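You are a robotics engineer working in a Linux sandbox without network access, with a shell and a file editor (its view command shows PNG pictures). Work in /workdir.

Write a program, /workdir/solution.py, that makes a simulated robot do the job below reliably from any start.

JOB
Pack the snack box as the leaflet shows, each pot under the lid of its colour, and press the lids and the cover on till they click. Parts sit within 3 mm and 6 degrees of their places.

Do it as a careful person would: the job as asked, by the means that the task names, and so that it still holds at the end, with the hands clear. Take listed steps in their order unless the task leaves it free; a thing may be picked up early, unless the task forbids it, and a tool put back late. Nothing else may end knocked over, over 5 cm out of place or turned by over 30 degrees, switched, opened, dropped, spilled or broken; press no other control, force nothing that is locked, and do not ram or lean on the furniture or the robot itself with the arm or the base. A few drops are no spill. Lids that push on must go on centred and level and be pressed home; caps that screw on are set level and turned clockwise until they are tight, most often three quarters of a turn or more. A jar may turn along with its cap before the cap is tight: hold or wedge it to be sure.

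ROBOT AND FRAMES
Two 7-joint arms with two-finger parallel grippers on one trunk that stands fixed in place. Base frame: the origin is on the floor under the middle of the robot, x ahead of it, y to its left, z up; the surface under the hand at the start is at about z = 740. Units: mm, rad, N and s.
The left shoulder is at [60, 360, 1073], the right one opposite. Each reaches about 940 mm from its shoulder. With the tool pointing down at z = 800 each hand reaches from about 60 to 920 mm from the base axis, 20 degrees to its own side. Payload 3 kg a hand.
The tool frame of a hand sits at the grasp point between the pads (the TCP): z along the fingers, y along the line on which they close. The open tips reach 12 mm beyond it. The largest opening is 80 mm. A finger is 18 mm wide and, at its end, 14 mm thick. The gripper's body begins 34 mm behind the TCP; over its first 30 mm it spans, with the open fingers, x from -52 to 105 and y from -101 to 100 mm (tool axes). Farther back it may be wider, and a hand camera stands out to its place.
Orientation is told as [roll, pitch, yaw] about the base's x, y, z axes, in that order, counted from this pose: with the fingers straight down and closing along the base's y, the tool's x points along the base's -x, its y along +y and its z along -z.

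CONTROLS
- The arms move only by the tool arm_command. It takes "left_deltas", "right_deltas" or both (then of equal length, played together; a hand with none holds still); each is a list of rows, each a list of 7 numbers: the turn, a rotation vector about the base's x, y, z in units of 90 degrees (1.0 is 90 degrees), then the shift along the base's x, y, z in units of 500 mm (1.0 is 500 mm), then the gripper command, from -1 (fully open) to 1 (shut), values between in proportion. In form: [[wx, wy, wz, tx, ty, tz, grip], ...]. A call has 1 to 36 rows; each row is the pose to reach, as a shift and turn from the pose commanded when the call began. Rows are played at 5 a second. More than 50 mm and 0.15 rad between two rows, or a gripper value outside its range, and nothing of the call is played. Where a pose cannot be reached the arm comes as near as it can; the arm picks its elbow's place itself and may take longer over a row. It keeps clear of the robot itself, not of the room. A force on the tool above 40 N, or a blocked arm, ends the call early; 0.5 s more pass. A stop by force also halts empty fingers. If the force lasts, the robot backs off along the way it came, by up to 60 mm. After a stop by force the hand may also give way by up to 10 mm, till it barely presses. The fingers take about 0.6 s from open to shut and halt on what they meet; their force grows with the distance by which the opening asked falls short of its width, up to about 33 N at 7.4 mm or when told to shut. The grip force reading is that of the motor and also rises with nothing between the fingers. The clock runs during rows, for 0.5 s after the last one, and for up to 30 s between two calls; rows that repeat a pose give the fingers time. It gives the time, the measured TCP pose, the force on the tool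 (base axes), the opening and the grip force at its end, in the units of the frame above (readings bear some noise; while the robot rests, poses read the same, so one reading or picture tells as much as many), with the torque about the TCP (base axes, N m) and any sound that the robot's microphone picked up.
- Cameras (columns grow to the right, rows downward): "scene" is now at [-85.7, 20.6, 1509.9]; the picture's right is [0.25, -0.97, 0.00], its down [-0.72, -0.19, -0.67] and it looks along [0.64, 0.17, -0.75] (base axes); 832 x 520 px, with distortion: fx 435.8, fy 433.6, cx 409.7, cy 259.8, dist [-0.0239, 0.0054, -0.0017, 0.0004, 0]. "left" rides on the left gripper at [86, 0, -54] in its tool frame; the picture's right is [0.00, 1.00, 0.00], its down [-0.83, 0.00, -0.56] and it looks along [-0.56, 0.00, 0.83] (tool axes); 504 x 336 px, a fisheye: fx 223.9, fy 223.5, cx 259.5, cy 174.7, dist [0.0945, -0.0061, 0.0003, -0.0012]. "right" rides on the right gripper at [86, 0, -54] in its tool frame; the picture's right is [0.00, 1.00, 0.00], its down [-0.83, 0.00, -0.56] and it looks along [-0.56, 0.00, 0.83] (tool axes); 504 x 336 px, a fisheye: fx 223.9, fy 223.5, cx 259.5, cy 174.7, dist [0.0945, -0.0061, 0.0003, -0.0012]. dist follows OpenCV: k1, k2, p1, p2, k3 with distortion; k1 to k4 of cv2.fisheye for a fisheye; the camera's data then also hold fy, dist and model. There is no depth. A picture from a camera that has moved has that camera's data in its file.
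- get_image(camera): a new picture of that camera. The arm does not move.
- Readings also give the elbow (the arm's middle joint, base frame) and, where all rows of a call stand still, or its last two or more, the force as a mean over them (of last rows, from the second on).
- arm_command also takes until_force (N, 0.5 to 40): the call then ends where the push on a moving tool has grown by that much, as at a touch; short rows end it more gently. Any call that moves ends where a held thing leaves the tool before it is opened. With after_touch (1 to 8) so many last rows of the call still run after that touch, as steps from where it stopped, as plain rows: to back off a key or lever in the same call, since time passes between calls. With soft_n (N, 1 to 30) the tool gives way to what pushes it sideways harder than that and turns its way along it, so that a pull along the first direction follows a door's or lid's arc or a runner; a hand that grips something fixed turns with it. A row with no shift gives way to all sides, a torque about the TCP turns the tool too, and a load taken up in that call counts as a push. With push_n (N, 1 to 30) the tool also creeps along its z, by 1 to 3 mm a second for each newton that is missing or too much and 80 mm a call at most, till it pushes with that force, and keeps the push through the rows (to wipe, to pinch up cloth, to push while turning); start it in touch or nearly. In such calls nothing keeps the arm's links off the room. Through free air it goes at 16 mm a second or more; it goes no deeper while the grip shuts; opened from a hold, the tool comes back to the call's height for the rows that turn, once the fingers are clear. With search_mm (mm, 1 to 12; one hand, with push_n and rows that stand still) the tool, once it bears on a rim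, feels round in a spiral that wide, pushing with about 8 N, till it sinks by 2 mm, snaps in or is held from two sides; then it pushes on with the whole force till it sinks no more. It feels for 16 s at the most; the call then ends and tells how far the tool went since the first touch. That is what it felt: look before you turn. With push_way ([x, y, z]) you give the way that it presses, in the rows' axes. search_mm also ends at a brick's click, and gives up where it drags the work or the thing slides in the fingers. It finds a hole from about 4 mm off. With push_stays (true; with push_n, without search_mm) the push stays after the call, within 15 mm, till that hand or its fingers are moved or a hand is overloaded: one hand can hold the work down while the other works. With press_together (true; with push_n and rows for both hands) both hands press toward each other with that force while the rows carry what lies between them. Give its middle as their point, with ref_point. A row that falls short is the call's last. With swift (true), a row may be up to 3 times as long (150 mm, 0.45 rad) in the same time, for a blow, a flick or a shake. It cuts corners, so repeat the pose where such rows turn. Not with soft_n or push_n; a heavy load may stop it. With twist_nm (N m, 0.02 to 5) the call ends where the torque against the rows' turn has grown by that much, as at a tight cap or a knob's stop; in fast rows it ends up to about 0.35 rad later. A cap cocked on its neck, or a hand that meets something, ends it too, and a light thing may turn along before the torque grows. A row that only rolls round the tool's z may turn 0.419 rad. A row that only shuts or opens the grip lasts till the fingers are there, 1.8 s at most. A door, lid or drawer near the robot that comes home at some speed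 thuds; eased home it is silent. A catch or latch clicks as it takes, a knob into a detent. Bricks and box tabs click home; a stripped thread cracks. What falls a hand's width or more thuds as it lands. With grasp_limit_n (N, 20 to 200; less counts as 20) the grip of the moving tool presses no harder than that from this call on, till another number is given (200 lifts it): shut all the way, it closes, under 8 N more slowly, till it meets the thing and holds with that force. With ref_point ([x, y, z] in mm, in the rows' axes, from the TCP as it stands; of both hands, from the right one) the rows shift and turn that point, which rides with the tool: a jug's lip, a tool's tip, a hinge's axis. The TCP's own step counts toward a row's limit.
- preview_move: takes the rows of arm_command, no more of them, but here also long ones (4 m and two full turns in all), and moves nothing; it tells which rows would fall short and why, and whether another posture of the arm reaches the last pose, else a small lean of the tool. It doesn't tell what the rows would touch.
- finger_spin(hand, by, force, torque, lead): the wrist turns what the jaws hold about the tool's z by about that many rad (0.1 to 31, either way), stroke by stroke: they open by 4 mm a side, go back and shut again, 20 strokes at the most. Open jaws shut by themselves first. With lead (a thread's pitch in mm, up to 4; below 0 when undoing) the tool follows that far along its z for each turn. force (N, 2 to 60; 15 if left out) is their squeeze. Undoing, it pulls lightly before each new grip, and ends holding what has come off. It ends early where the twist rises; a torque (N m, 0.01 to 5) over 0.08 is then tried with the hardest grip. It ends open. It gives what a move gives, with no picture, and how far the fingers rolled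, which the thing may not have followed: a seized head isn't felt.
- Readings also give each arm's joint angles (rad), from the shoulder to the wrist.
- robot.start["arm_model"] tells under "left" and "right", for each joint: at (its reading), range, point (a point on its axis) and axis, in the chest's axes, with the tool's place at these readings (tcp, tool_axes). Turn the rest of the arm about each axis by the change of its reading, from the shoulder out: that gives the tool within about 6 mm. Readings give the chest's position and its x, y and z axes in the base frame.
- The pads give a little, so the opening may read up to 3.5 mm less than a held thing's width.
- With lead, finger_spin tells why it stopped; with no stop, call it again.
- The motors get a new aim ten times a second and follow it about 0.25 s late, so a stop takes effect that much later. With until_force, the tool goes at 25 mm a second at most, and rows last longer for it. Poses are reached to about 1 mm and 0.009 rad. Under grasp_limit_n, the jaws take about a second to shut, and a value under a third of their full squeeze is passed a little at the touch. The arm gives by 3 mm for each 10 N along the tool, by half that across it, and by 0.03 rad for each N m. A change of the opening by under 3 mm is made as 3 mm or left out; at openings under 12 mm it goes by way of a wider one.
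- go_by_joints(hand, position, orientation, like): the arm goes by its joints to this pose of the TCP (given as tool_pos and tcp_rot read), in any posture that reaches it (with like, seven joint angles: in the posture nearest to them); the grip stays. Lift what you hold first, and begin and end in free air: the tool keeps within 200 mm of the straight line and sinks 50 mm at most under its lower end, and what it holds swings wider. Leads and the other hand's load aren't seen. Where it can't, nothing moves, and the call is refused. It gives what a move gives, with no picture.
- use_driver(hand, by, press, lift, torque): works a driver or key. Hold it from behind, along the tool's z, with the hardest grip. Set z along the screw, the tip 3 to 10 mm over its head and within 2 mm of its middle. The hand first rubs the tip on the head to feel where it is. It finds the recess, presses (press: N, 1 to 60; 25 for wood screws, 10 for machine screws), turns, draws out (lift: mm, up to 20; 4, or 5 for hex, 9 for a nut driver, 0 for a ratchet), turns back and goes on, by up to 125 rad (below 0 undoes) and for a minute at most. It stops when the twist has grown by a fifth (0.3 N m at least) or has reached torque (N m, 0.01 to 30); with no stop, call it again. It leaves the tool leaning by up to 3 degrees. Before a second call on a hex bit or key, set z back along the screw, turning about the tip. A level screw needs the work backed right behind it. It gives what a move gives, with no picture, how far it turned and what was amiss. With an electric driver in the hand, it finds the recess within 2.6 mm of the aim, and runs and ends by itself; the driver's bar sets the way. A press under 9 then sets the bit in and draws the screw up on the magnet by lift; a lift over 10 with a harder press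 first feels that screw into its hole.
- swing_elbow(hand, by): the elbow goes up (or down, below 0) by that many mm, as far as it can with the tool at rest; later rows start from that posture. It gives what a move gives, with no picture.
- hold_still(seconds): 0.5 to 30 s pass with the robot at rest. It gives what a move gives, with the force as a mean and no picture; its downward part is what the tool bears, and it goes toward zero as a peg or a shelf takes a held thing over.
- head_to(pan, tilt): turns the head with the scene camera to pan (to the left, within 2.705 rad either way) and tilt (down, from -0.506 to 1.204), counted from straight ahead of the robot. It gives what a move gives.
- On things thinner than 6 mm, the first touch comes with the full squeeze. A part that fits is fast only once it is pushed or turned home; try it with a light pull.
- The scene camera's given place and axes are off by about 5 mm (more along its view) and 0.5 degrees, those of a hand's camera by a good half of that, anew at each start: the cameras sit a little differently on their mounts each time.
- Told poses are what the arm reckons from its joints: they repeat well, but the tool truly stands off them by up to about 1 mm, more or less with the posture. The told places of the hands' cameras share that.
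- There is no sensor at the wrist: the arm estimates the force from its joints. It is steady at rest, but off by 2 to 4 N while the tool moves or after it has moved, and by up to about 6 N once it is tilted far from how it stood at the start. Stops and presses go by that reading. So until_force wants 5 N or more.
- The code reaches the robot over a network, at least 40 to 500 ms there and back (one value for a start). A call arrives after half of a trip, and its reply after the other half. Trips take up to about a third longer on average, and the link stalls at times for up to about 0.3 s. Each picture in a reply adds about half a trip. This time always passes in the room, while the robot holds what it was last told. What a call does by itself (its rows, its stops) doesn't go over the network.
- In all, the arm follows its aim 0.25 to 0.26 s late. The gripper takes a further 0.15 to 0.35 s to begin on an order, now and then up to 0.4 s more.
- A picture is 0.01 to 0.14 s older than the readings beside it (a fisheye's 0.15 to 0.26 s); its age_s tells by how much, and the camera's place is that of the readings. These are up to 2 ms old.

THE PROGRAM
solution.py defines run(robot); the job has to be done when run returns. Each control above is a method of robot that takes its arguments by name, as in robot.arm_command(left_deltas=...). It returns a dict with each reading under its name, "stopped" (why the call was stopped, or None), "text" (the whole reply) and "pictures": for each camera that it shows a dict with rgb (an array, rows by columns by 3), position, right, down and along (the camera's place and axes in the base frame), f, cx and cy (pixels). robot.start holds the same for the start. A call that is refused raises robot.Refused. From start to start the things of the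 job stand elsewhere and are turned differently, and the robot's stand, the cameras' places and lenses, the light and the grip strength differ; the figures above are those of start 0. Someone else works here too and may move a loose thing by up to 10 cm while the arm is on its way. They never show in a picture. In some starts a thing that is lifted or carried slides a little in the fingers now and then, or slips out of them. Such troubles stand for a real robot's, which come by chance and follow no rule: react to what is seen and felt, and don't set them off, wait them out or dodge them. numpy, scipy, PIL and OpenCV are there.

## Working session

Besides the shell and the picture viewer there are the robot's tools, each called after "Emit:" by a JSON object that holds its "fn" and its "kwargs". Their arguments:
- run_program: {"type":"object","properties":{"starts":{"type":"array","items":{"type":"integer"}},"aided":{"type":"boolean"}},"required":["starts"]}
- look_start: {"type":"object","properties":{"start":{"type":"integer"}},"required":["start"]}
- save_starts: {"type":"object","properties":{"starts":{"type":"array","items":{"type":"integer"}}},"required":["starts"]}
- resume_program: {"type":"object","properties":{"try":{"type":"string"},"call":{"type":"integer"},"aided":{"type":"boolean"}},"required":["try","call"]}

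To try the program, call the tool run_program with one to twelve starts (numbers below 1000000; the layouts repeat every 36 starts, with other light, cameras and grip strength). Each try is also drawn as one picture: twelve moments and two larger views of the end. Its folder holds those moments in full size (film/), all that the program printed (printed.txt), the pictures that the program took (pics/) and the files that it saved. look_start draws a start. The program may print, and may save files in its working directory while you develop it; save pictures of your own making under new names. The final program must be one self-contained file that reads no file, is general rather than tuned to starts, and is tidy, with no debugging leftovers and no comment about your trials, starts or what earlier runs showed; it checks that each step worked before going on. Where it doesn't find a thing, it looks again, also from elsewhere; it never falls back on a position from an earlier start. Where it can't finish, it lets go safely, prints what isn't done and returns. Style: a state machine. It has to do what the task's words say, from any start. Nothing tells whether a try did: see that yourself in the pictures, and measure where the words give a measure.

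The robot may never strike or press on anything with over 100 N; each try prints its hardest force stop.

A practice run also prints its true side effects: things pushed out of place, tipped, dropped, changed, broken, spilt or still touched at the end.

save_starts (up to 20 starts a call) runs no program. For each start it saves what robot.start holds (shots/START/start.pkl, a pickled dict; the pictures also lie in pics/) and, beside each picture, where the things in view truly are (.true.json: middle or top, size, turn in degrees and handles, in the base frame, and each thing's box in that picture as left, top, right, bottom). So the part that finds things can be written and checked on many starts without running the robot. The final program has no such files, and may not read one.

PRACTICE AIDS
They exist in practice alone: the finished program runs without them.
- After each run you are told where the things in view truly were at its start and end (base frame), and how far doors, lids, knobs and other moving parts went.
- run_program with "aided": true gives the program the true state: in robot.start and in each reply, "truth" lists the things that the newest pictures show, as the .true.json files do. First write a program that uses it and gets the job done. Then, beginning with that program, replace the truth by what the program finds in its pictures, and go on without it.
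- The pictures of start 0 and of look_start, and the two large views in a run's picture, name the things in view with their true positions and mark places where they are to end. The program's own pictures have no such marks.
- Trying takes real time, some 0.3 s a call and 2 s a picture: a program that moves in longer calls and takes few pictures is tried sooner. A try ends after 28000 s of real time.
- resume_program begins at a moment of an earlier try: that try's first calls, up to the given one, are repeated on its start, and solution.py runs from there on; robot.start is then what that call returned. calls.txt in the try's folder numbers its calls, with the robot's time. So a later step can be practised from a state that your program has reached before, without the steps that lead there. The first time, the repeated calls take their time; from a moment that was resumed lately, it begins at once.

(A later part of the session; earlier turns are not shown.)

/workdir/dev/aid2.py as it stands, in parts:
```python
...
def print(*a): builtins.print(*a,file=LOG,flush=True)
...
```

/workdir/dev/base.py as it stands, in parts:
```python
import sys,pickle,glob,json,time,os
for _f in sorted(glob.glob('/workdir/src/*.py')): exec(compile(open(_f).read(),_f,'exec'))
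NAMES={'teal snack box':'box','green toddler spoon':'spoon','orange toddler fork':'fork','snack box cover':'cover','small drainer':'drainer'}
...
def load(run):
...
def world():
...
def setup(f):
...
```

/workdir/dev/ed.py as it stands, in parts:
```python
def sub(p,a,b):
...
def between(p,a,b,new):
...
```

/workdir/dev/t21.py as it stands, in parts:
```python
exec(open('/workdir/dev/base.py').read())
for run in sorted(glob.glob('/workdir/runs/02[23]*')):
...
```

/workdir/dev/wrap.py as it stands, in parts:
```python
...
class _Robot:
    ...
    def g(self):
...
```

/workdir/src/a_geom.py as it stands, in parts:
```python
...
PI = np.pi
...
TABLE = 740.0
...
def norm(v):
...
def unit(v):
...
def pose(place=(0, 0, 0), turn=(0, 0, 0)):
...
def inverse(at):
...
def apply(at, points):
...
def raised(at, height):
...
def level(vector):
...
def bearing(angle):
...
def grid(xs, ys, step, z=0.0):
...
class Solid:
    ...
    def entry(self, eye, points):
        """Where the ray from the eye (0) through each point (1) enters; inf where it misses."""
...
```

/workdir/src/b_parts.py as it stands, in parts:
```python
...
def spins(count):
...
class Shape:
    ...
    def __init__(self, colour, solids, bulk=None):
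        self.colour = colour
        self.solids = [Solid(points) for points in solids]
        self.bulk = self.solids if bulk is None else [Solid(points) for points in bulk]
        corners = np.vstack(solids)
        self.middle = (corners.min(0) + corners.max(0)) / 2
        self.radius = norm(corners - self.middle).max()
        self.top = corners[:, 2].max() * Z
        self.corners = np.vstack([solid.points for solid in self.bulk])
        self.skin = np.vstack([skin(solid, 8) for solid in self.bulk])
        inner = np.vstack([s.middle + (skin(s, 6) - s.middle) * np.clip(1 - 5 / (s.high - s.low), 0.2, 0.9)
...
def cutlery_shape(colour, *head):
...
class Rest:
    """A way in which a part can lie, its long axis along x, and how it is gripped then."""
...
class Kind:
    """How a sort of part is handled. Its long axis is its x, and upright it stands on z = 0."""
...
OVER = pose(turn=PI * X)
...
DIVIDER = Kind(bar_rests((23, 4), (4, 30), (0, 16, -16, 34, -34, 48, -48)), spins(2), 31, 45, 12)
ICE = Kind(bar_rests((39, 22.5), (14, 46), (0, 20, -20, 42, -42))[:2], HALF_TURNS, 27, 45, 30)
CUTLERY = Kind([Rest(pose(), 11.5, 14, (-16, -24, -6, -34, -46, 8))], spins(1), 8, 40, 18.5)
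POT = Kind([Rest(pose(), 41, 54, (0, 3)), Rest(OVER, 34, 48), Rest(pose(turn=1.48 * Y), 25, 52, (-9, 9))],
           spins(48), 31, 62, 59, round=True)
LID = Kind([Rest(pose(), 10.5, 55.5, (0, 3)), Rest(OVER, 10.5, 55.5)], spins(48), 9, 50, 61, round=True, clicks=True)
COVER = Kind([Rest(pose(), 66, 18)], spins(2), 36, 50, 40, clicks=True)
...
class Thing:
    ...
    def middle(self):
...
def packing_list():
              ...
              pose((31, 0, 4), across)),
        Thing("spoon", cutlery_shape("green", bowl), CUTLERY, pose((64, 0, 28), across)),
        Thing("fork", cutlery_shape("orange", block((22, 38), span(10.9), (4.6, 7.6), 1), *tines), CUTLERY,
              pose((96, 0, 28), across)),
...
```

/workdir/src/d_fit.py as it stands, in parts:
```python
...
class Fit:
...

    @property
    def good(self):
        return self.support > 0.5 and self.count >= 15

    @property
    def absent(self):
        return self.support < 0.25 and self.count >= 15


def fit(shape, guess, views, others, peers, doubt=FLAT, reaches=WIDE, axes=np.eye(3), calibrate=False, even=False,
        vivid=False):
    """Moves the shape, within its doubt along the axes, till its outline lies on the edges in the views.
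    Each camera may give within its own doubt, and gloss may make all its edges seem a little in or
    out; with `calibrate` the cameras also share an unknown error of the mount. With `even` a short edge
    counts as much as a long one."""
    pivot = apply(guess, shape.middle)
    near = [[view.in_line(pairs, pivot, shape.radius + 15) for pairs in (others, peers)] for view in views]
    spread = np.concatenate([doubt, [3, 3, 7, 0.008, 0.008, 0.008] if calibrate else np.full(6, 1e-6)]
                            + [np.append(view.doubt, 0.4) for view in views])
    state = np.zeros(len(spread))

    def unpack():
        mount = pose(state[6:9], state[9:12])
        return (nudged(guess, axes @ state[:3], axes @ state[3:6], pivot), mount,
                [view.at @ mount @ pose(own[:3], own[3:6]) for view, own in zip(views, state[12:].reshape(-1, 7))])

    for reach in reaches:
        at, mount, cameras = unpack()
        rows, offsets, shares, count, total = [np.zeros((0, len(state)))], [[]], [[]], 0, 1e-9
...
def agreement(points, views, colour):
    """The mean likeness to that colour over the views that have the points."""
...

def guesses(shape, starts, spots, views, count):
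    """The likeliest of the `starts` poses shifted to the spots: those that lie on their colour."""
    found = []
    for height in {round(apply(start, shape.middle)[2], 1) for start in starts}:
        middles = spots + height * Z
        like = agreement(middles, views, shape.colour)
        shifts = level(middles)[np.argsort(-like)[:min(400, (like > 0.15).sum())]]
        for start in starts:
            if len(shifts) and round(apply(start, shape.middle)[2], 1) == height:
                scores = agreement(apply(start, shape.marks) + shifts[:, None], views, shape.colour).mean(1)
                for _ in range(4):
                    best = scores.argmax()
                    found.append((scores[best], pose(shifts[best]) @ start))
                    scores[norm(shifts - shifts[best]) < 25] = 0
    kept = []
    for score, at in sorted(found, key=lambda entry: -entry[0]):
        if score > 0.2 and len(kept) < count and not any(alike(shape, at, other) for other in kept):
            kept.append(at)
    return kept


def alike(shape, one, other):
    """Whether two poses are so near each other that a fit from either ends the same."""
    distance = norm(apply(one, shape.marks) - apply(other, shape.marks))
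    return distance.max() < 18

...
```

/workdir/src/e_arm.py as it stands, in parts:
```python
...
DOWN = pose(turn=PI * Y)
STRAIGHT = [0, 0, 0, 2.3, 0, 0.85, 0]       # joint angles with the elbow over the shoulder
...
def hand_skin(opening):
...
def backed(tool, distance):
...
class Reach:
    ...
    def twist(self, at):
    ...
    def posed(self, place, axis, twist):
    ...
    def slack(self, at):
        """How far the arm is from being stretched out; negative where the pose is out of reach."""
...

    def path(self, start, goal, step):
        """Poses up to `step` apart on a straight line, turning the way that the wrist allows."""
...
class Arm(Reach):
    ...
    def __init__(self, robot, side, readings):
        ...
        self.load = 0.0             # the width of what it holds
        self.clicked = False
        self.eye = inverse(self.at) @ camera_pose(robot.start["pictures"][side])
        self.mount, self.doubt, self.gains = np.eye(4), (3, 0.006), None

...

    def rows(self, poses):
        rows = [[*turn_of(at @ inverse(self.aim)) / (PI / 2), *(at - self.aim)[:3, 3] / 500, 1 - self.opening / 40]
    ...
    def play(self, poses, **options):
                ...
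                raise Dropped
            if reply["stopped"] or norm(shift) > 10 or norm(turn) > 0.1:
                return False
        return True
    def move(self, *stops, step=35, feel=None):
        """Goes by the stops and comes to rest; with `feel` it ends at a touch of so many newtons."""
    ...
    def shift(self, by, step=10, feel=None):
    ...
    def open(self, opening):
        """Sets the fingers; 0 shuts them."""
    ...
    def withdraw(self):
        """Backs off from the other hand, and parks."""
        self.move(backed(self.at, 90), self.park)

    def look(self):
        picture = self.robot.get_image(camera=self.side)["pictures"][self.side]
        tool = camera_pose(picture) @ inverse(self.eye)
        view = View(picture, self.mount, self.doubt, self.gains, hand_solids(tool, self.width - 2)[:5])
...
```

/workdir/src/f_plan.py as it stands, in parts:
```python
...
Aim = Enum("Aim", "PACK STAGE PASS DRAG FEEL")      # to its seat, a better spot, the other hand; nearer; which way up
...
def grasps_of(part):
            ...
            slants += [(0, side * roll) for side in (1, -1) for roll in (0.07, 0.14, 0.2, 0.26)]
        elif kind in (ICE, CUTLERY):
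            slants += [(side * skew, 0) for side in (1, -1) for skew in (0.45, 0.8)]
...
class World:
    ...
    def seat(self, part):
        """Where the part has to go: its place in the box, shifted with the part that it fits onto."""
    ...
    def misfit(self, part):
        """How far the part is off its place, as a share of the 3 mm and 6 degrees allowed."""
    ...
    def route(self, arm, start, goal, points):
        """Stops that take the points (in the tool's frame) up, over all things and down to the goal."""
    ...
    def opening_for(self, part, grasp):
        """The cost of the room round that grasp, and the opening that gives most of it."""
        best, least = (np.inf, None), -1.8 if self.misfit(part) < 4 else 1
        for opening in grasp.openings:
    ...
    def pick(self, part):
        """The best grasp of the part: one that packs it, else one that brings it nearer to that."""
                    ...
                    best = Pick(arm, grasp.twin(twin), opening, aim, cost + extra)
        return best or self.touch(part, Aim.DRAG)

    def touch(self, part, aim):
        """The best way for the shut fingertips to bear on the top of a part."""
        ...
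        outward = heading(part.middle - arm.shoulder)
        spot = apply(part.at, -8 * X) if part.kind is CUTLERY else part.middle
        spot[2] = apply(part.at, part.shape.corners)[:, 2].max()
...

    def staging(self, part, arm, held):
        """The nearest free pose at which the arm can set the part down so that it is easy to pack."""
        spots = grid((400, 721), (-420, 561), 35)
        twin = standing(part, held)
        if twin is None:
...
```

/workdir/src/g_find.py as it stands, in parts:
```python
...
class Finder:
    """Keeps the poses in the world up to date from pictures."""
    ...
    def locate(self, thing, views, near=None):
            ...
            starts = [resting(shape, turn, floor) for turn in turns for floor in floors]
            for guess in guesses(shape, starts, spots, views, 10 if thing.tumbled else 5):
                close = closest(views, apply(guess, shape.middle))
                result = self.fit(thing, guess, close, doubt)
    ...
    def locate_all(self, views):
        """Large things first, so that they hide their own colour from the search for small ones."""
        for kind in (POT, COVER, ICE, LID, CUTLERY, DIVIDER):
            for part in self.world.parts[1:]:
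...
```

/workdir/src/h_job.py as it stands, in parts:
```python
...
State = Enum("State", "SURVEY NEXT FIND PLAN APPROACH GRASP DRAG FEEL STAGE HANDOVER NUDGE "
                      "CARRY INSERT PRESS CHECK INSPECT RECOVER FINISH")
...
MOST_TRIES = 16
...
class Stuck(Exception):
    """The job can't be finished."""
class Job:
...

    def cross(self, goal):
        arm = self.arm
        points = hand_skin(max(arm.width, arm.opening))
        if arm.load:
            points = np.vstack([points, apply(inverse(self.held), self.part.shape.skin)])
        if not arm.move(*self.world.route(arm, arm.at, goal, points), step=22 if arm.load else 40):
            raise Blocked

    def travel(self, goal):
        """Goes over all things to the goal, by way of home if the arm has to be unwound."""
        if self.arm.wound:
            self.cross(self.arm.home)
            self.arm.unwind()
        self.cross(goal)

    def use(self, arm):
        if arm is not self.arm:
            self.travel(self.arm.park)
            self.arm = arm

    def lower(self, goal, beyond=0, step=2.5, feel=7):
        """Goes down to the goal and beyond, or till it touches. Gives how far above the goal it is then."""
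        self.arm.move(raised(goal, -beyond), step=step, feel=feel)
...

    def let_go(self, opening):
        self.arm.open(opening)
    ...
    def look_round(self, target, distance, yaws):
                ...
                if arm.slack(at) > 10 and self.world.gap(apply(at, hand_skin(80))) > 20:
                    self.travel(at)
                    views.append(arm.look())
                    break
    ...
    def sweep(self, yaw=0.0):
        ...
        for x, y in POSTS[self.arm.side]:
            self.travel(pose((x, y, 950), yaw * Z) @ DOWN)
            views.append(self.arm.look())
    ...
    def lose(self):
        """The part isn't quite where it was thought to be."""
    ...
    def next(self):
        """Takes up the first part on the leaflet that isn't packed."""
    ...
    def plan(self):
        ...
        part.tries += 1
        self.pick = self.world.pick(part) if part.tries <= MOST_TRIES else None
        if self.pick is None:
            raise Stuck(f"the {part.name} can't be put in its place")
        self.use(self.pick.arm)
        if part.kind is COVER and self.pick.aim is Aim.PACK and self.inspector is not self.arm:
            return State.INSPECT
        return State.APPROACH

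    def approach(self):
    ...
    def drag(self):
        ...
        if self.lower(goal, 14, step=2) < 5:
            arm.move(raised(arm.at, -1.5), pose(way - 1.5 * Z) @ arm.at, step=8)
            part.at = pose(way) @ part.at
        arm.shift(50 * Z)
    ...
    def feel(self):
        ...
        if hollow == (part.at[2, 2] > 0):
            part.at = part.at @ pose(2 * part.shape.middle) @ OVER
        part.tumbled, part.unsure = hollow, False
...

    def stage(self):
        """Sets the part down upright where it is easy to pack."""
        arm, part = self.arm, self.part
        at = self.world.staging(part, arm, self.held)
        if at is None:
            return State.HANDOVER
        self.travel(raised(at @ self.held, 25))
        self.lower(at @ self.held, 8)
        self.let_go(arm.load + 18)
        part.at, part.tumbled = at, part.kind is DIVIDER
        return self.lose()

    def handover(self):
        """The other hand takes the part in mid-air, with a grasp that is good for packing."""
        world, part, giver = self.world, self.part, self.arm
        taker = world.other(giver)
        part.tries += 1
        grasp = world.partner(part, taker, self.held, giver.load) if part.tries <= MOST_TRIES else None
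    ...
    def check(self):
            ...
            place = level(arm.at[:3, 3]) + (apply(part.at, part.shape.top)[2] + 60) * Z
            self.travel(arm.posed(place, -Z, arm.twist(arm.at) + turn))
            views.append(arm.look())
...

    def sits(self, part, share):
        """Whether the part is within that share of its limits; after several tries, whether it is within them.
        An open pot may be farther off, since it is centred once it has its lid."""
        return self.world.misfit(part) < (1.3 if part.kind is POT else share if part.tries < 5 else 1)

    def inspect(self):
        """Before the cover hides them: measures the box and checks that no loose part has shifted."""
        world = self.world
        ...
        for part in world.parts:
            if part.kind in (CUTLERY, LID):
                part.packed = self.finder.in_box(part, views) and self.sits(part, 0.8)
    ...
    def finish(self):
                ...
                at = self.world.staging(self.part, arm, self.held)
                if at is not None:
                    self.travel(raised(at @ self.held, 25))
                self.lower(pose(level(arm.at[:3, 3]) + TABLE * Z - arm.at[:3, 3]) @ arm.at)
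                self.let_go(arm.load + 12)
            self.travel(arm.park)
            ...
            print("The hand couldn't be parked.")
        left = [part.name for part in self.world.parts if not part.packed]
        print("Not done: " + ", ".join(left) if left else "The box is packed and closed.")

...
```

```bash
cd /workdir && cat > /tmp/p.py <<'EOF'
exec(open('/workdir/dev/ed.py').read())
B,D,E,F,G,H=['/workdir/src/'+n for n in ('b_parts.py','d_fit.py','e_arm.py','f_plan.py','g_find.py','h_job.py')]
# spoon may lie upside down
sub(B,'''CUTLERY = Kind([Rest(pose(), 11.5, 14, (-16, -24, -6, -34, -46, 8))], spins(1), 8, 40, 18.5)
''','''SPOON = Kind([Rest(turn, 11.5, 14, (-16, -24, -6, -34, -46, 8)) for turn in (pose(), OVER)], spins(1), 8, 40, 18.5)
FORK = replace(SPOON, rests=SPOON.rests[:1])        # it is the same on both sides
CUTLERY = SPOON, FORK
''')
sub(B,'cutlery_shape("green", bowl), CUTLERY,','cutlery_shape("green", bowl), SPOON,')
sub(B,'*tines), CUTLERY,','*tines), FORK,')
sub(B,'''        self.top = corners[:, 2].max() * Z
''','''        self.top = corners[:, 2].max() * Z
        self.over = pose(2 * self.middle[2] * Z, PI * X)        # turns it upside down where it lies
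''')
sub(F,'elif kind in (ICE, CUTLERY):','elif kind in (ICE, *CUTLERY):')
sub(F,'if part.kind is CUTLERY else part.middle','if part.kind in CUTLERY else part.middle')
sub(G,'for kind in (POT, COVER, ICE, LID, CUTLERY, DIVIDER):','for kind in (POT, COVER, ICE, LID, SPOON, FORK, DIVIDER):')
sub(H,'if part.kind in (CUTLERY, LID):','if part.kind in (LID, *CUTLERY):')
sub(H,'part.at = part.at @ pose(2 * part.shape.middle) @ OVER','part.at = part.at @ part.shape.over')
sub(G,'''            for guess in guesses(shape, starts, spots, views, 10 if thing.tumbled else 5):
''','''            found = guesses(shape, starts, spots, views, 10 if thing.tumbled else 5)
            for guess in found + [at @ shape.over for at in found if kind is SPOON and thing.tumbled]:
''')
# guesses prefer what stands alone
between(D,'def guesses(','def alike(','''def guesses(shape, starts, spots, views, count):
    """The likeliest of the `starts` poses shifted to the spots: those on their colour, with other colours round them."""
    found = []
    ring = np.array([(shape.radius + 20) * bearing(k * PI / 4) for k in range(8)])
    for height in {round(apply(start, shape.middle)[2], 1) for start in starts}:
        like = agreement(spots + height * Z, views, shape.colour)
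        shifts, like = spots[like > 0.15], like[like > 0.15]
        alone = 1 - agreement(shifts[:, None] + ring + height * Z, views, shape.colour).mean(1)
        order = np.argsort(-like * alone)[:400]
        shifts, alone = shifts[order], alone[order]
        for start in starts:
            if len(shifts) and round(apply(start, shape.middle)[2], 1) == height:
                scores = alone * agreement(apply(start, shape.marks) + shifts[:, None], views, shape.colour).mean(1)
                for _ in range(4):
                    best = scores.argmax()
                    found.append((scores[best], pose(shifts[best]) @ start))
                    scores[norm(shifts - shifts[best]) < 25] = 0
    kept = []
    for score, at in sorted(found, key=lambda entry: -entry[0]):
        if score > 0.15 and len(kept) < count and not any(alike(shape, at, other) for other in kept):
            kept.append(at)
    return kept


''')
# arm postures
between(E,'''    @property
    def wound(self):''','    def rows(self, poses):','''    @property
    def joints(self):
        return np.array(self.readings[self.side + "_joint angles"])

    @property
    def wound(self):
        """Whether shoulder or wrist have drifted so far that a joint has come to its end, or soon may."""
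        return self.short or abs(self.joints[2]) > 0.9 or abs(self.joints[4]) > 1.8

    def unwind(self):
        """In free air: goes home by the joints, into the usual posture; by halves where no way leads there at once."""
        share = 1
        for _ in range(8):
            like = self.joints + share * (STRAIGHT - self.joints)
            try:
                self.readings.update(self.robot.go_by_joints(hand=self.side, position=self.home[:3, 3].tolist(),
                                                             orientation=[0, 0, 0], like=like.tolist()))
                if share == 1:
                    break
                share = 1
            except self.robot.Refused:
                share /= 2
                if share < 0.2:
                    self.readings.update(self.robot.swing_elbow(hand=self.side, by=300))
                    share = 1
        self.aim, self.short = self.at, False

''')
sub(E,'''        self.clicked = False
        self.eye''','''        self.clicked = False
        self.short = False          # its last move fell short of the pose
        self.eye''')
sub(E,'''            if reply["stopped"] or norm(shift) > 10 or norm(turn) > 0.1:
                return False''','''            self.short = not reply["stopped"] and (norm(shift) > 10 or norm(turn) > 0.1)
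            if reply["stopped"] or self.short:
                return False''')
sub(E,'''        self.move(backed(self.at, 90), self.park)
''','''        self.move(backed(self.at, 90), self.park)
        if self.wound:
            self.unwind()
            self.move(self.park)
''')
sub(E,'''    def path(self, start, goal, step):''','''    def nearer(self, at):
        """The pose, drawn toward the shoulder if it is out of reach."""
        inward = unit(level(self.shoulder - at[:3, 3]))
        return next((near for near in (pose(back * inward) @ at for back in range(0, 300, 20)) if self.slack(near) > 10), at)

    def path(self, start, goal, step):''')
between(H,'    def cross(self, goal):','    def use(self, arm):','''    def cross(self, goal):
        """Goes over all things to the goal. False if the arm falls short of it."""
        arm = self.arm
        points = hand_skin(max(arm.width, arm.opening))
        if arm.load:
            points = np.vstack([points, apply(inverse(self.held), self.part.shape.skin)])
        if not arm.move(*self.world.route(arm, arm.at, goal, points), step=22 if arm.load else 40) and not arm.short:
            raise Blocked
        return not arm.short

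    def travel(self, goal, needed=True):
        """Goes to the goal, by way of home if the arm has to be unwound."""
        arm = self.arm
        for _ in range(2):
            if arm.wound and (self.cross(arm.home) or arm.at[2, 3] > 900):
                arm.unwind()
            if self.cross(goal):
                return
        if needed:
            raise Blocked

''')
sub(H,'''                    self.travel(at)
                    views.append''','''                    self.travel(at, needed=False)
                    views.append''')
sub(H,'self.travel(pose((x, y, 950), yaw * Z) @ DOWN)','self.travel(pose((x, y, 950), yaw * Z) @ DOWN, needed=False)')
sub(H,'self.travel(arm.posed(place, -Z, arm.twist(arm.at) + turn))','self.travel(arm.nearer(arm.posed(place, -Z, arm.twist(arm.at) + turn)), needed=False)')
# drag gently; nothing is dragged in its seat
sub(H,'pose(way - 1.5 * Z) @ arm.at, step=8)\n            part.at = pose(way) @ part.at','pose(way - 1.5 * Z) @ arm.at, step=5, feel=18)\n            part.at = pose(level((arm.at - goal)[:3, 3])) @ part.at')
sub(F,'        return best or self.touch(part, Aim.DRAG)','        return best if best or self.misfit(part) < 2 else self.touch(part, Aim.DRAG)')
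sub(F,'best, least = (np.inf, None), -1.8 if self.misfit(part) < 4 else 1','best, least = (np.inf, None), -3 if self.misfit(part) < 4 else 1')
sub(H,'''        if self.pick is None:
            raise Stuck(f"the {part.name} can't be put in its place")
''','''        if self.pick is None:
            if part.clicked != part.kind.clicks or self.world.misfit(part) > 1:
                raise Stuck(f"the {part.name} can't be put in its place")
            part.packed, part.tries = True, MOST_TRIES
            return State.NEXT
''')
# staging on something unseen
between(H,'    def stage(self):','    def handover(self):','''    def stage(self):
        """Sets the part down upright where it is easy to pack; elsewhere if something unseen lies there."""
        arm, part = self.arm, self.part
        at = self.world.staging(part, arm, self.held)
        if at is None:
            return State.HANDOVER
        if not self.set_down(at):
            second = self.world.staging(part, arm, self.held, at[:3, 3])
            if second is not None:
                at = second
                arm.shift(30 * Z)
                self.set_down(at)
        self.let_go(arm.load + 18)
        part.at, part.tumbled = at, part.kind is DIVIDER
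        return self.lose()

''')
sub(H,'''    def let_go(self, opening):''','''    def set_down(self, at):
        """Takes the part to that pose on the table. False if it touches too early."""
        self.travel(raised(at @ self.held, 25))
        return self.lower(at @ self.held, 8) < 6

    def let_go(self, opening):''')
sub(F,'''    def staging(self, part, arm, held):
        """The nearest free pose at which the arm can set the part down so that it is easy to pack."""
        spots = grid((400, 721), (-420, 561), 35)
''','''    def staging(self, part, arm, held, avoid=(0, 0, 0)):
        """The nearest free pose at which the arm can set the part down so that it is easy to pack."""
        spots = grid((400, 721), (-420, 561), 35)
        spots = spots[norm(spots - level(np.array(avoid))) > 150]
''')
sub(H,'''                if at is not None:
                    self.travel(raised(at @ self.held, 25))
                self.lower(pose(level(arm.at[:3, 3]) + TABLE * Z - arm.at[:3, 3]) @ arm.at)
''','''                if at is not None:
                    self.travel(raised(at @ self.held, 25))
                self.lower(raised(arm.at, TABLE - arm.at[2, 3]))
''')
EOF
python3 /tmp/p.py && grep -n "self.pick is None" src/h_job.py && grep -n "CUTLERY" src/*.py dev/hook*.py dev/wrap.py | cut -c1-110; cat src/a_geom.py | sed -n 1,100p | grep -n "def \|^import\|^from"
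```

```text
7:import copy
8:import itertools
9:from dataclasses import dataclass, replace
10:from enum import Enum
12:import cv2
13:import numpy as np
14:from scipy.spatial import ConvexHull
15:from scipy.spatial.transform import Rotation
24:def norm(v):
28:def dot(a, b):
32:def unit(v):
36:def wrap(angle):
40:def turned(vector):
44:def turn_of(matrix):
48:def pose(place=(0, 0, 0), turn=(0, 0, 0)):
54:def frame(place, y, z):
60:def inverse(at):
66:def apply(at, points):
70:def raised(at, height):
74:def nudged(at, shift, turn, pivot):
79:def lean(axis):
83:def level(vector):
87:def heading(vector):
91:def bearing(angle):
95:def grid(xs, ys, step, z=0.0):Traceback (most recent call last):
  File "/tmp/p.py", line 4, in <module>
    sub(B,'''CUTLERY = Kind([Rest(pose(), 11.5, 14, (-16, -24, -6, -34, -46, 8))], spins(1), 8, 40, 18.5)
    ~~~^^^^^^^^^^^^^^^^^^^^^^^^^^^^^^^^^^^^^^^^^^^^^^^^^^^^^^^^^^^^^^^^^^^^^^^^^^^^^^^^^^^^^^^^^^^^^^^^^^
    ''','''SPOON = Kind([Rest(turn, 11.5, 14, (-16, -24, -6, -34, -46, 8)) for turn in (pose(), OVER)], spins(1), 8, 40, 18.5)
    ^^^^^^^^^^^^^^^^^^^^^^^^^^^^^^^^^^^^^^^^^^^^^^^^^^^^^^^^^^^^^^^^^^^^^^^^^^^^^^^^^^^^^^^^^^^^^^^^^^^^^^^^^^^^^^^^^^^^^^^^^^
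    FORK = replace(SPOON, rests=SPOON.rests[:1])        # it is the same on both sides
    ^^^^^^^^^^^^^^^^^^^^^^^^^^^^^^^^^^^^^^^^^^^^^^^^^^^^^^^^^^^^^^^^^^^^^^^^^^^^^^^^^^
    CUTLERY = SPOON, FORK
    ^^^^^^^^^^^^^^^^^^^^^
    ''')
    ^^^^
  File "<string>", line 2, in sub
FileNotFoundError: [Errno 2] No such file or directory: '/workdir//workdir/src/b_parts.py'
```

```bash
cd /workdir && sed -i "s#\['/workdir/src/'+n for#['src/'+n for#" /tmp/p.py && python3 /tmp/p.py && grep -n "self.pick is None" src/h_job.py && grep -n "CUTLERY" src/*.py dev/hook*.py dev/wrap.py | cut -c1-110
```

```text
244:        if self.pick is None:
478:        if self.pick is None:
src/b_parts.py:113:CUTLERY = SPOON, FORK
src/f_plan.py:48:        elif kind in (ICE, *CUTLERY):
src/f_plan.py:218:        spot = apply(part.at, -8 * X) if part.kind in CUTLERY else part.middle
src/h_job.py:463:            if part.kind in (LID, *CUTLERY):
```

```bash
cd /workdir && cat > /tmp/p.py <<'EOF'
exec(open('/workdir/dev/ed.py').read())
B,D,E,F,G,H=['src/'+n for n in ('b_parts.py','d_fit.py','e_arm.py','f_plan.py','g_find.py','h_job.py')]
between(H,'''        self.pick = self.world.pick(part) if part.tries''','''        self.use(self.pick.arm)''','''        pick = self.world.pick(part) if part.tries <= MOST_TRIES else None
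        if pick is None:
            if part.clicked != part.kind.clicks or self.world.misfit(part) > 2:
                raise Stuck(f"the {part.name} can't be put in its place")
            part.packed, part.tries = True, MOST_TRIES
            return State.NEXT
        self.pick = pick
''')
between(H,'    def sits(self, part, share):','    def inspect(self):','''    def sits(self, part, share):
        """Whether the part is within that share of its limits; more is let pass the more tries it has taken.
        An open pot may be farther off, since it is centred once it has its lid."""
        share = 2 if part.tries >= MOST_TRIES else 1 if part.tries >= 5 else share
        return self.world.misfit(part) < max(share, 1.3 * (part.kind is POT))

''')
sub(H,'''        left = [part.name for part in self.world.parts if not part.packed]
        print("Not done: " + ", ".join(left) if left else "The box is packed and closed.")''','''        left = [part.name for part in self.world.parts if not part.packed or self.world.misfit(part) > 1]
        print("Not in place: " + ", ".join(left) if left else "The box is packed and closed.")''')
sub(F,'best, least = (np.inf, None), -3 if self.misfit(part) < 4 else 1','''seated = norm(part.middle - apply(self.seat(part), part.shape.middle)) < 12
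        best, least = (np.inf, None), -3 if seated else 1''')
EOF
python3 /tmp/p.py && cat dev/build.py && python3 dev/build.py dev && cat > dev/t22.py <<'EOF'
exec(open('/workdir/dev/base.py').read())
# survey search on logged views, all recent runs
for run in sorted(glob.glob('/workdir/runs/02[13]*')):
    run=run.split('/')[-1]; V,F=load(run)
    f=next(f for f in F if f[0]=='red pot' and f[6])
    n=max(max(g[1]) for g in F if g[6] and g[0].endswith(('pot','lid')) and F.index(g)<F.index(f)+60) if 0 else None
    W,t=setup(f); fd=Finder(W)
    cal=[g for g in F if g[0]=='box' and len(g[1])>=5][-2:]
    first=min(cal[0][1]); last=max(cal[1][1])+4
    vs=V[first:last+1]; T={}
    for v in V[:last+1]: T.update(v.T)
    t0=time.time(); fd.locate_all(vs)
    errs={p.name:(None if p.at is None else round(float(norm(level(p.middle-T[p.name]['centre']))),1)) for p in W.parts}
    print(run,len(vs),'%.0fs'%(time.time()-t0),{k:v for k,v in errs.items() if v is None or v>3})
EOF
python3 dev/t22.py
```

```text
import sys,glob
src=''.join(open(f).read() for f in sorted(glob.glob('/workdir/src/*.py')))
if len(sys.argv)>1:
    w=open('/workdir/dev/wrap.py').read().replace('@OPTS@',sys.argv[2] if len(sys.argv)>2 else '')
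    src+=w.replace('@HOOKS@',open('/workdir/dev/hooks.py').read())
open('/workdir/solution.py','w').write(src); compile(src,'s','exec'); print(len(src.splitlines()),'lines')
1946 lines
021_start0 20 6s {}
021_start13 20 6s {}
021_start21 20 6s {}
021_start3 20 6s {}
021_start5 20 6s {}
021_start8 20 6s {}
023_start0 20 7s {}
023_start12 20 6s {}
023_start17 20 6s {}
023_start24 20 6s {}
023_start28 20 6s {}
023_start9 20 6s {}
```

Emit:
{"fn": "run_program", "kwargs": {"starts": [17,12,0,24,30,31], "aided": true}}

```text
start 17: the program ran to its end; ended at 1830 s after 815 calls; force stops 0; side effects: none; picture: runs/026_start17/film.png
truly, at the start (base frame, mm): teal snack box middle [459.0, 129.0, 757.0], turned -153.0 degrees; white divider middle [691.0, 37.0, 759.0], turned -69.0 degrees; yellow divider middle [732.0, 53.0, 759.0], turned -69.0 degrees; ice pack middle [923.0, 385.0, 763.0], turned -118.0 degrees; green toddler spoon middle [673.0, 310.0, 746.0], turned -10.0 degrees; orange toddler fork middle [888.0, 507.0, 746.0], turned 64.0 degrees; red snack pot middle [648.0, -285.0, 762.0], turned -64.0 degrees; green snack pot middle [456.0, -213.0, 762.0], turned 70.0 degrees; yellow snack pot middle [742.0, 161.0, 762.0], turned -172.0 degrees; purple snack pot middle [572.0, -163.0, 762.0], turned -79.0 degrees; red pot lid middle [904.0, -261.0, 745.0], turned 52.0 degrees; green pot lid middle [567.0, -36.0, 745.0], turned 159.0 degrees; yellow pot lid middle [414.0, -104.0, 745.0], turned 7.0 degrees; purple pot lid middle [696.0, -143.0, 745.0], turned 140.0 degrees; snack box cover middle [494.0, 413.0, 776.0], turned -61.0 degrees; small drainer middle [711.0, 45.0, 746.0], turned -69.0 degrees
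truly, at the end (base frame, mm): teal snack box middle [459.0, 130.0, 757.0], turned -153.0 degrees; white divider middle [503.0, 152.0, 759.0], turned -153.0 degrees; yellow divider middle [503.0, 152.0, 759.0], turned -63.0 degrees; ice pack middle [431.0, 116.0, 767.0], turned -153.0 degrees; green toddler spoon middle [402.0, 102.0, 774.0], turned -153.0 degrees; orange toddler fork middle [372.0, 89.0, 774.0], turned -154.0 degrees; red snack pot middle [546.0, 139.0, 766.0], turned 111.0 degrees; green snack pot middle [488.0, 108.0, 766.0], turned 45.0 degrees; yellow snack pot middle [519.0, 194.0, 766.0], turned -154.0 degrees; purple snack pot middle [460.0, 165.0, 766.0], turned -114.0 degrees; red pot lid middle [546.0, 139.0, 786.0], turned 86.0 degrees; green pot lid middle [488.0, 108.0, 786.0], turned -129.0 degrees; yellow pot lid middle [519.0, 194.0, 786.0], turned 2.0 degrees; purple pot lid middle [460.0, 165.0, 786.0], turned 137.0 degrees; snack box cover middle [459.0, 130.0, 795.0], turned 27.0 degrees
The box is packed and closed.

start 12: the program ran to its end; ended at 2363 s after 1014 calls; force stops 0; side effects: none; picture: runs/026_start12/film.png
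truly, at the start (base frame, mm): teal snack box middle [512.0, 128.0, 757.0], turned 108.0 degrees; white divider middle [663.0, 24.0, 759.0], turned -102.0 degrees; yellow divider middle [706.0, 15.0, 759.0], turned -102.0 degrees; ice pack middle [747.0, 235.0, 763.0], turned -2.0 degrees; green toddler spoon middle [635.0, 448.0, 746.0], turned -24.0 degrees; orange toddler fork middle [824.0, 463.0, 746.0], turned 25.0 degrees; red snack pot middle [492.0, -56.0, 762.0], turned 103.0 degrees; green snack pot middle [753.0, -201.0, 762.0], turned 69.0 degrees; yellow snack pot middle [456.0, -144.0, 762.0], turned -141.0 degrees; purple snack pot middle [398.0, -253.0, 762.0], turned 120.0 degrees; red pot lid middle [706.0, -312.0, 745.0], turned -8.0 degrees; green pot lid middle [683.0, -116.0, 745.0], turned 2.0 degrees; yellow pot lid middle [885.0, -175.0, 745.0], turned 60.0 degrees; purple pot lid middle [561.0, -240.0, 745.0], turned 79.0 degrees; snack box cover middle [482.0, 425.0, 776.0], turned 75.0 degrees; small drainer middle [684.0, 20.0, 746.0], turned -102.0 degrees
truly, at the end (base frame, mm): teal snack box middle [513.0, 126.0, 757.0], turned 112.0 degrees; white divider middle [532.0, 80.0, 759.0], turned -68.0 degrees; yellow divider middle [531.0, 80.0, 759.0], turned 22.0 degrees; ice pack middle [503.0, 155.0, 767.0], turned -68.0 degrees; green toddler spoon middle [483.0, 183.0, 774.0], turned 112.0 degrees; orange toddler fork middle [475.0, 214.0, 774.0], turned 112.0 degrees; red snack pot middle [515.0, 38.0, 766.0], turned 102.0 degrees; green snack pot middle [489.0, 98.0, 766.0], turned -177.0 degrees; yellow snack pot middle [572.0, 60.0, 766.0], turned -179.0 degrees; purple snack pot middle [548.0, 122.0, 766.0], turned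 -151.0 degrees; red pot lid middle [515.0, 38.0, 786.0], turned -2.0 degrees; green pot lid middle [489.0, 98.0, 786.0], turned 8.0 degrees; yellow pot lid middle [572.0, 60.0, 786.0], turned -13.0 degrees; purple pot lid middle [548.0, 122.0, 786.0], turned 166.0 degrees; snack box cover middle [513.0, 126.0, 795.0], turned 112.0 degrees
The box is packed and closed.

start 0: the program ran to its end; ended at 240 s after 110 calls; force stops 0; side effects: none; picture: runs/026_start0/film.png
truly, at the start (base frame, mm): teal snack box middle [617.0, 211.0, 757.0], turned -94.0 degrees; white divider middle [751.0, 222.0, 759.0], turned -84.0 degrees; yellow divider middle [795.0, 227.0, 759.0], turned -84.0 degrees; ice pack middle [808.0, 382.0, 763.0], turned 19.0 degrees; green toddler spoon middle [904.0, 605.0, 746.0], turned -136.0 degrees; orange toddler fork middle [800.0, 585.0, 746.0], turned -173.0 degrees; red snack pot middle [705.0, -218.0, 762.0], turned 54.0 degrees; green snack pot middle [832.0, -81.0, 762.0], turned 99.0 degrees; yellow snack pot middle [824.0, 77.0, 762.0], turned 81.0 degrees; purple snack pot middle [474.0, 62.0, 762.0], turned -39.0 degrees; red pot lid middle [478.0, 153.0, 745.0], turned -178.0 degrees; green pot lid middle [818.0, -249.0, 745.0], turned -178.0 degrees; yellow pot lid middle [704.0, -32.0, 745.0], turned -115.0 degrees; purple pot lid middle [510.0, -201.0, 745.0], turned -136.0 degrees; snack box cover middle [593.0, 460.0, 776.0], turned -172.0 degrees; small drainer middle [773.0, 224.0, 746.0], turned -84.0 degrees
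truly, at the end (base frame, mm): teal snack box middle [617.0, 211.0, 757.0], turned -94.0 degrees; white divider middle [645.0, 236.0, 773.0], turned -91.0 degrees; yellow divider middle [795.0, 227.0, 759.0], turned -84.0 degrees; ice pack middle [808.0, 382.0, 763.0], turned 19.0 degrees; green toddler spoon middle [904.0, 605.0, 746.0], turned -136.0 degrees; orange toddler fork middle [800.0, 585.0, 746.0], turned -173.0 degrees; red snack pot middle [705.0, -218.0, 762.0], turned 54.0 degrees; green snack pot middle [832.0, -81.0, 762.0], turned 99.0 degrees; yellow snack pot middle [824.0, 77.0, 762.0], turned 81.0 degrees; purple snack pot middle [474.0, 62.0, 762.0], turned -39.0 degrees; red pot lid middle [478.0, 153.0, 745.0], turned -178.0 degrees; green pot lid middle [818.0, -249.0, 745.0], turned -178.0 degrees; yellow pot lid middle [704.0, -32.0, 745.0], turned -115.0 degrees; purple pot lid middle [510.0, -201.0, 745.0], turned -136.0 degrees; snack box cover middle [593.0, 460.0, 776.0], turned -172.0 degrees
Giving up: the white divider can't be found
Not in place: white divider, yellow divider, ice pack, spoon, fork, red pot, green pot, yellow pot, purple pot, red lid, green lid, yellow lid, purple lid, cover

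start 24: the program ran to its end; ended at 1744 s after 739 calls; force stops 0; side effects: none; picture: runs/026_start24/film.png
truly, at the start (base frame, mm): teal snack box middle [504.0, 7.0, 757.0], turned -126.0 degrees; white divider middle [701.0, 23.0, 759.0], turned -65.0 degrees; yellow divider middle [741.0, 41.0, 759.0], turned -65.0 degrees; ice pack middle [777.0, 193.0, 763.0], turned 156.0 degrees; green toddler spoon middle [912.0, 284.0, 746.0], turned -94.0 degrees; orange toddler fork middle [725.0, 328.0, 746.0], turned -1.0 degrees; red snack pot middle [365.0, -221.0, 762.0], turned -111.0 degrees; green snack pot middle [568.0, -231.0, 762.0], turned 161.0 degrees; yellow snack pot middle [682.0, -243.0, 762.0], turned 43.0 degrees; purple snack pot middle [458.0, -243.0, 762.0], turned -15.0 degrees; red pot lid middle [880.0, -329.0, 745.0], turned 159.0 degrees; green pot lid middle [747.0, -131.0, 745.0], turned 44.0 degrees; yellow pot lid middle [776.0, -353.0, 745.0], turned -131.0 degrees; purple pot lid middle [604.0, -427.0, 745.0], turned -132.0 degrees; snack box cover middle [528.0, 290.0, 776.0], turned -156.0 degrees; small drainer middle [721.0, 32.0, 746.0], turned -65.0 degrees
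truly, at the end (base frame, mm): teal snack box middle [506.0, 6.0, 757.0], turned -126.0 degrees; white divider middle [534.0, 46.0, 759.0], turned -126.0 degrees; yellow divider middle [534.0, 46.0, 759.0], turned 144.0 degrees; ice pack middle [487.0, -19.0, 767.0], turned -126.0 degrees; green toddler spoon middle [469.0, -46.0, 774.0], turned -126.0 degrees; orange toddler fork middle [449.0, -72.0, 774.0], turned -126.0 degrees; red snack pot middle [579.0, 55.0, 766.0], turned -118.0 degrees; green snack pot middle [541.0, 0.0, 766.0], turned 160.0 degrees; yellow snack pot middle [528.0, 92.0, 766.0], turned 89.0 degrees; purple snack pot middle [490.0, 39.0, 766.0], turned -60.0 degrees; red pot lid middle [579.0, 55.0, 786.0], turned -149.0 degrees; green pot lid middle [541.0, 0.0, 786.0], turned -14.0 degrees; yellow pot lid middle [528.0, 92.0, 786.0], turned -67.0 degrees; purple pot lid middle [490.0, 39.0, 786.0], turned -73.0 degrees; snack box cover middle [506.0, 6.0, 795.0], turned 54.0 degrees
The box is packed and closed.

start 30: the program ran to its end; ended at 622 s after 341 calls; force stops 0; side effects: none; picture: runs/026_start30/film.png
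truly, at the start (base frame, mm): teal snack box middle [550.0, 192.0, 757.0], turned 175.0 degrees; white divider middle [731.0, 193.0, 759.0], turned -91.0 degrees; yellow divider middle [775.0, 192.0, 759.0], turned -91.0 degrees; ice pack middle [696.0, 315.0, 763.0], turned 90.0 degrees; green toddler spoon middle [721.0, 546.0, 746.0], turned -6.0 degrees; orange toddler fork middle [817.0, 530.0, 746.0], turned -81.0 degrees; red snack pot middle [588.0, -178.0, 762.0], turned -56.0 degrees; green snack pot middle [497.0, -25.0, 762.0], turned 23.0 degrees; yellow snack pot middle [682.0, 11.0, 762.0], turned 158.0 degrees; purple snack pot middle [388.0, -58.0, 762.0], turned -55.0 degrees; red pot lid middle [708.0, -199.0, 745.0], turned -9.0 degrees; green pot lid middle [801.0, 72.0, 745.0], turned -171.0 degrees; yellow pot lid middle [778.0, -44.0, 745.0], turned 70.0 degrees; purple pot lid middle [698.0, -76.0, 745.0], turned -2.0 degrees; snack box cover middle [549.0, 520.0, 776.0], turned 133.0 degrees; small drainer middle [753.0, 192.0, 746.0], turned -91.0 degrees
truly, at the end (base frame, mm): teal snack box middle [550.0, 192.0, 757.0], turned 175.0 degrees; white divider middle [689.0, 130.0, 744.0], turned -97.0 degrees; yellow divider middle [768.0, 145.0, 759.0], turned -87.0 degrees; ice pack middle [696.0, 315.0, 763.0], turned 90.0 degrees; green toddler spoon middle [721.0, 546.0, 746.0], turned -6.0 degrees; orange toddler fork middle [817.0, 530.0, 746.0], turned -81.0 degrees; red snack pot middle [588.0, -178.0, 762.0], turned -56.0 degrees; green snack pot middle [497.0, -25.0, 762.0], turned 23.0 degrees; yellow snack pot middle [682.0, 11.0, 762.0], turned 158.0 degrees; purple snack pot middle [388.0, -58.0, 762.0], turned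 -55.0 degrees; red pot lid middle [708.0, -199.0, 745.0], turned -9.0 degrees; green pot lid middle [801.0, 72.0, 745.0], turned -171.0 degrees; yellow pot lid middle [778.0, -44.0, 745.0], turned 70.0 degrees; purple pot lid middle [698.0, -76.0, 745.0], turned -2.0 degrees; snack box cover middle [549.0, 520.0, 776.0], turned 133.0 degrees
Giving up: the white divider can't be put in its place
Not in place: white divider, yellow divider, ice pack, spoon, fork, red pot, green pot, yellow pot, purple pot, red lid, green lid, yellow lid, purple lid, cover

start 31: the program ran to its end; ended at 1129 s after 539 calls; force stops 0; side effects: none; picture: runs/026_start31/film.png
truly, at the start (base frame, mm): teal snack box middle [501.0, 220.0, 757.0], turned -172.0 degrees; white divider middle [688.0, 155.0, 759.0], turned -80.0 degrees; yellow divider middle [731.0, 163.0, 759.0], turned -80.0 degrees; ice pack middle [714.0, 343.0, 763.0], turned -163.0 degrees; green toddler spoon middle [649.0, 493.0, 746.0], turned -8.0 degrees; orange toddler fork middle [790.0, 353.0, 746.0], turned -160.0 degrees; red snack pot middle [538.0, 76.0, 762.0], turned 50.0 degrees; green snack pot middle [562.0, -10.0, 762.0], turned 171.0 degrees; yellow snack pot middle [747.0, -3.0, 762.0], turned -167.0 degrees; purple snack pot middle [599.0, -132.0, 762.0], turned -158.0 degrees; red pot lid middle [469.0, -145.0, 745.0], turned -126.0 degrees; green pot lid middle [764.0, -294.0, 745.0], turned 59.0 degrees; yellow pot lid middle [726.0, -157.0, 745.0], turned -86.0 degrees; purple pot lid middle [581.0, -241.0, 745.0], turned 180.0 degrees; snack box cover middle [491.0, 509.0, 776.0], turned 117.0 degrees; small drainer middle [709.0, 159.0, 746.0],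 turned -80.0 degrees
truly, at the end (base frame, mm): teal snack box middle [501.0, 220.0, 757.0], turned -173.0 degrees; white divider middle [551.0, 226.0, 759.0], turned 7.0 degrees; yellow divider middle [551.0, 223.0, 775.0], turned -81.0 degrees; ice pack middle [501.0, 257.0, 782.0], turned -83.0 degrees; green toddler spoon middle [649.0, 493.0, 746.0], turned -8.0 degrees; orange toddler fork middle [790.0, 353.0, 746.0], turned -160.0 degrees; red snack pot middle [538.0, 76.0, 762.0], turned 50.0 degrees; green snack pot middle [562.0, -10.0, 762.0], turned 171.0 degrees; yellow snack pot middle [747.0, -3.0, 762.0], turned -167.0 degrees; purple snack pot middle [599.0, -132.0, 762.0], turned -158.0 degrees; red pot lid middle [469.0, -145.0, 745.0], turned -126.0 degrees; green pot lid middle [764.0, -294.0, 745.0], turned 59.0 degrees; yellow pot lid middle [726.0, -157.0, 745.0], turned -86.0 degrees; purple pot lid middle [581.0, -241.0, 745.0], turned 180.0 degrees; snack box cover middle [491.0, 509.0, 776.0], turned 117.0 degrees
Giving up: the ice pack can't be put in its place
Not in place: ice pack, spoon, fork, red pot, green pot, yellow pot, purple pot, red lid, green lid, yellow lid, purple lid, cover
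```

```bash
cd /workdir && python3 dev/sum.py 026; python3 - <<'EOF'
import cv2,glob,numpy as np
ims=[]
for s in (0,30,31):
    im=cv2.imread(f'/workdir/runs/026_start{s}/film.png'); ims.append(im[600:,:640])
cv2.imwrite('/workdir/v/a.png',np.vstack([np.hstack(ims[:2]),np.hstack([ims[2],ims[2]*0])]))
EOF
```

```text
026_start0 
  wd: sur PAl 0 DROP rec fin loc- loc- loc- fin real 204 cpu 44
026_start12 
  yd: PAl -0 DROP rec fin loc+88/87 loc+88/87 PAllean18 0 han ins 9 6 22 6 -0 BAD 3.29 PAllean10 0 ins 38 23 20 20 19 23 19 19 19 18 38 23 23 22 23 23 20 19 18 18 40 40 40 40 40 sta unw -1 fin loc+0/0 unw loc+0/0 PAl -0 ins 40 40 25 25 25 24 21 20 20 21 25 25 25 25 25 40 24 21 20 20 40 40 40 40 40 sta -1 fin loc+0/0 unw loc+0/0 PAl -0 ins 40 25 25 25 24 40 35 34 33 14 14 -1 -1 0.06 
  ip: PAl -0 DROP rec fin loc+90/90 loc+90/90 PAl 0 han unw sta unw -1 fin loc+ PAl 0 ins 1 0.51 
  spo: PAl -0 DROP rec fin loc+180/180 loc+180/180 PAllean15 unw 0 han sta -0 fin loc+ PAl 0 ins -0 unw 0.54 
  for: PAl -0 DROP rec fin loc+0/0 loc+0/0 PAl 0 ins 0 0.08 
  gp: PAr 0 DROP rec fin loc+180/180 loc+180/180 PAr -0 han sta unw -0 fin loc+ PAl 0 ins 0 0.07 
  yp: PAr 0 DROP SLIP rec fin loc+85/86 loc+85/86 PAr -0 han unw sta -1 fin loc+ PAl 0 ins 0 0.55 
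  rl: PAr 0 DROP rec fin loc+180/0 loc+0/0 FEr fee 1 PAr 0 ins 2 pre 2 snap@12.4 BAD 0.63 PAllean1 0 nud 0 0.05 
  yl: STrlean30 -0 sta 0 fin loc+ PAr 0 DROP rec fin loc+0/0 loc+0/0 FEr fee 0 PAl -0 ins 2 pre 2 snap@17.4 BAD 0.90 PAl -0 nud 1 0.42 
  cov: PAl ins PAl 1 DROP rec fin unw loc+10/10 loc+9/10 PAllean9 -0 ins 1 pre 2 snap@19.3 0.17 
  Non: fin real 1985 cpu 70
026_start17 
  wd: sur PAl 0 DROP rec fin PAl 0 ins 0 0 0.09 
  yd: PAl 0 DROP rec fin loc+0/0 loc+0/0 PAl 0 ins -0 -1 0.16 
  ip: STllean30 0 sta 1 fin loc+ PAl -0 DROP rec fin loc+0/0 loc+0/0 PAl 0 ins 0 0.20 
  spo: PAl fin loc+ STl fin loc+ STl fin loc+ STl -0 sta 0 fin loc+ PAl -0 DROP rec fin loc+19/18 unw loc+20/18 PAllean20 -0 ins -0 0.29 
  for: STllean41 -0 sta -0 fin loc+ PAl -0 DROP rec fin loc+0/0 loc+0/0 PAl fin loc+0/0 loc+0/0 PAl 0 ins -0 unw 0.28 
  rp: PAr 0 DROP rec fin loc+180/180 loc+180/180 PAr 0 han sta -0 fin loc+ PAl 0 ins -1 0.14 
  gp: PAr -0 DROP rec fin loc+0/0 loc+0/0 PAl 0 ins 1 0.72 
  pp: PAr -0 DROP rec fin loc+0/0 loc+0/0 PAl 0 ins -0 unw 0.59 
  rl: STrlean30 unw 0 sta 0 fin loc+ PAr -0 DROP rec fin loc+180/0 loc+0/0 FEr fee 0 PAr 0 ins 1 pre 1 snap@15.3 0.16 
  gl: PAl 0 DROP rec fin loc+180/0 loc+180/0 FEr fee 0 PAl 0 ins 2 pre 2 snap@17.1 0.25 
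  yl: PAr -0 DROP rec fin loc+0/0 loc+180/0 FEr fee 0 PAr 0 ins 2 pre 2 snap@18.3 unw 0.18 
  cov: PAl ins PAl 0 DROP rec fin loc+23/23 loc+21/23 PAllean21 -0 ins 3 pre 2 snap@21.5 0.44 
  Non: fin real 1388 cpu 65
026_start24 
  wd: sur PAl 0 DROP rec fin DRl dra -0 fin PAr -0 han unw ins -0 -0 0.05 
  yd: PAl -0 DROP rec fin loc+90/90 loc+90/90 DRl dra -0 fin loc+90/90 loc+90/90 PAr 0 han ins 1 0 0.12 
  spo: STllean30 -0 sta 0 fin loc+ PAl -0 DROP rec fin loc+9/9 loc+9/9 PAllean9 -0 ins 1 0.15 
  rp: PAr -0 DROP rec fin loc+0/0 loc+0/0 PAr -0 ins -0 0.23 
  gp: PAr -0 fin loc+ PAr 0 ins -1 0.85 
  rl: STrlean15 -0 sta 0 fin loc+ PAr -0 DROP rec fin loc+180/0 loc+180/0 FEr fee 1 PAr -0 ins 4 pre 2 snap@20.3 unw 0.11 
  gl: PAr -0 DROP rec fin loc+0/0 loc+0/0 FEr fee 0 PAr -0 ins 2 pre 3 snap@16.6 BAD 1.06 PArlean1 0 nud 1 BAD 0.70 PArlean1 -0 nud 1 0.45 
  yl: PAr -0 DROP rec fin loc+180/0 loc+180/0 FEr fee 1 PAr -0 ins 2 pre 3 snap@17.5 0.26 
  pl: PAr -0 DROP rec fin loc+0/0 loc+180/0 FEr fee 1 PAr 0 ins 3 pre 3 snap@19.7 0.53 
  cov: PAl ins PAl -0 DROP rec fin unw loc+19/19 loc+18/19 PAllean18 0 ins 2 pre 2 snap@19.4 0.10 
  Non: fin real 1353 cpu 65
026_start30 
  wd: sur PAl 0 DROP rec fin DRl dra 4 fin PAl 12 12 fin PAl 12 12 fin PAl 12 12 fin PAl 12 12 fin PAl 12 12 fin PAl 12 12 fin PAl 12 12 fin PAl 12 12 fin PAl 12 12 fin PAl 12 12 fin PAl 12 12 fin PAl 12 12 fin unw PAl 12 12 fin PAl 12 12 fin fin real 474 cpu 51
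026_start31 
  wd: sur loc- PAl unw 0 DROP rec fin PAllean19 -0 han unw ins 0 -0 0.04 
  yd: PAl -0 DROP rec fin loc+86/85 loc+157/85 PAllean23 fin loc+159/85 loc+95/85 PAllean16 -0 han unw ins 14 13 12 11 11 26 25 24 24 23 23 7 6 0.34 
  ip: PAl -0 DROP rec fin loc+90/90 loc+90/90 PAllean6 10 10 fin loc+90/90 unw loc+90/90 PAllean6 10 9 fin loc+90/90 loc+90/90 PAllean6 10 10 fin unw loc+90/90 loc+90/90 PAllean6 9 9 fin loc+89/90 loc+90/90 PAllean6 9 9 fin unw loc+90/90 loc+90/90 PAllean6 10 9 fin loc+90/90 loc+90/90 PAllean6 9 10 fin unw loc+90/90 loc+90/90 PAllean6 9 9 fin loc+90/90 loc+90/90 PAllean6 unw 9 9 fin loc+90/90 unw loc+90/90 PAllean6 9
```

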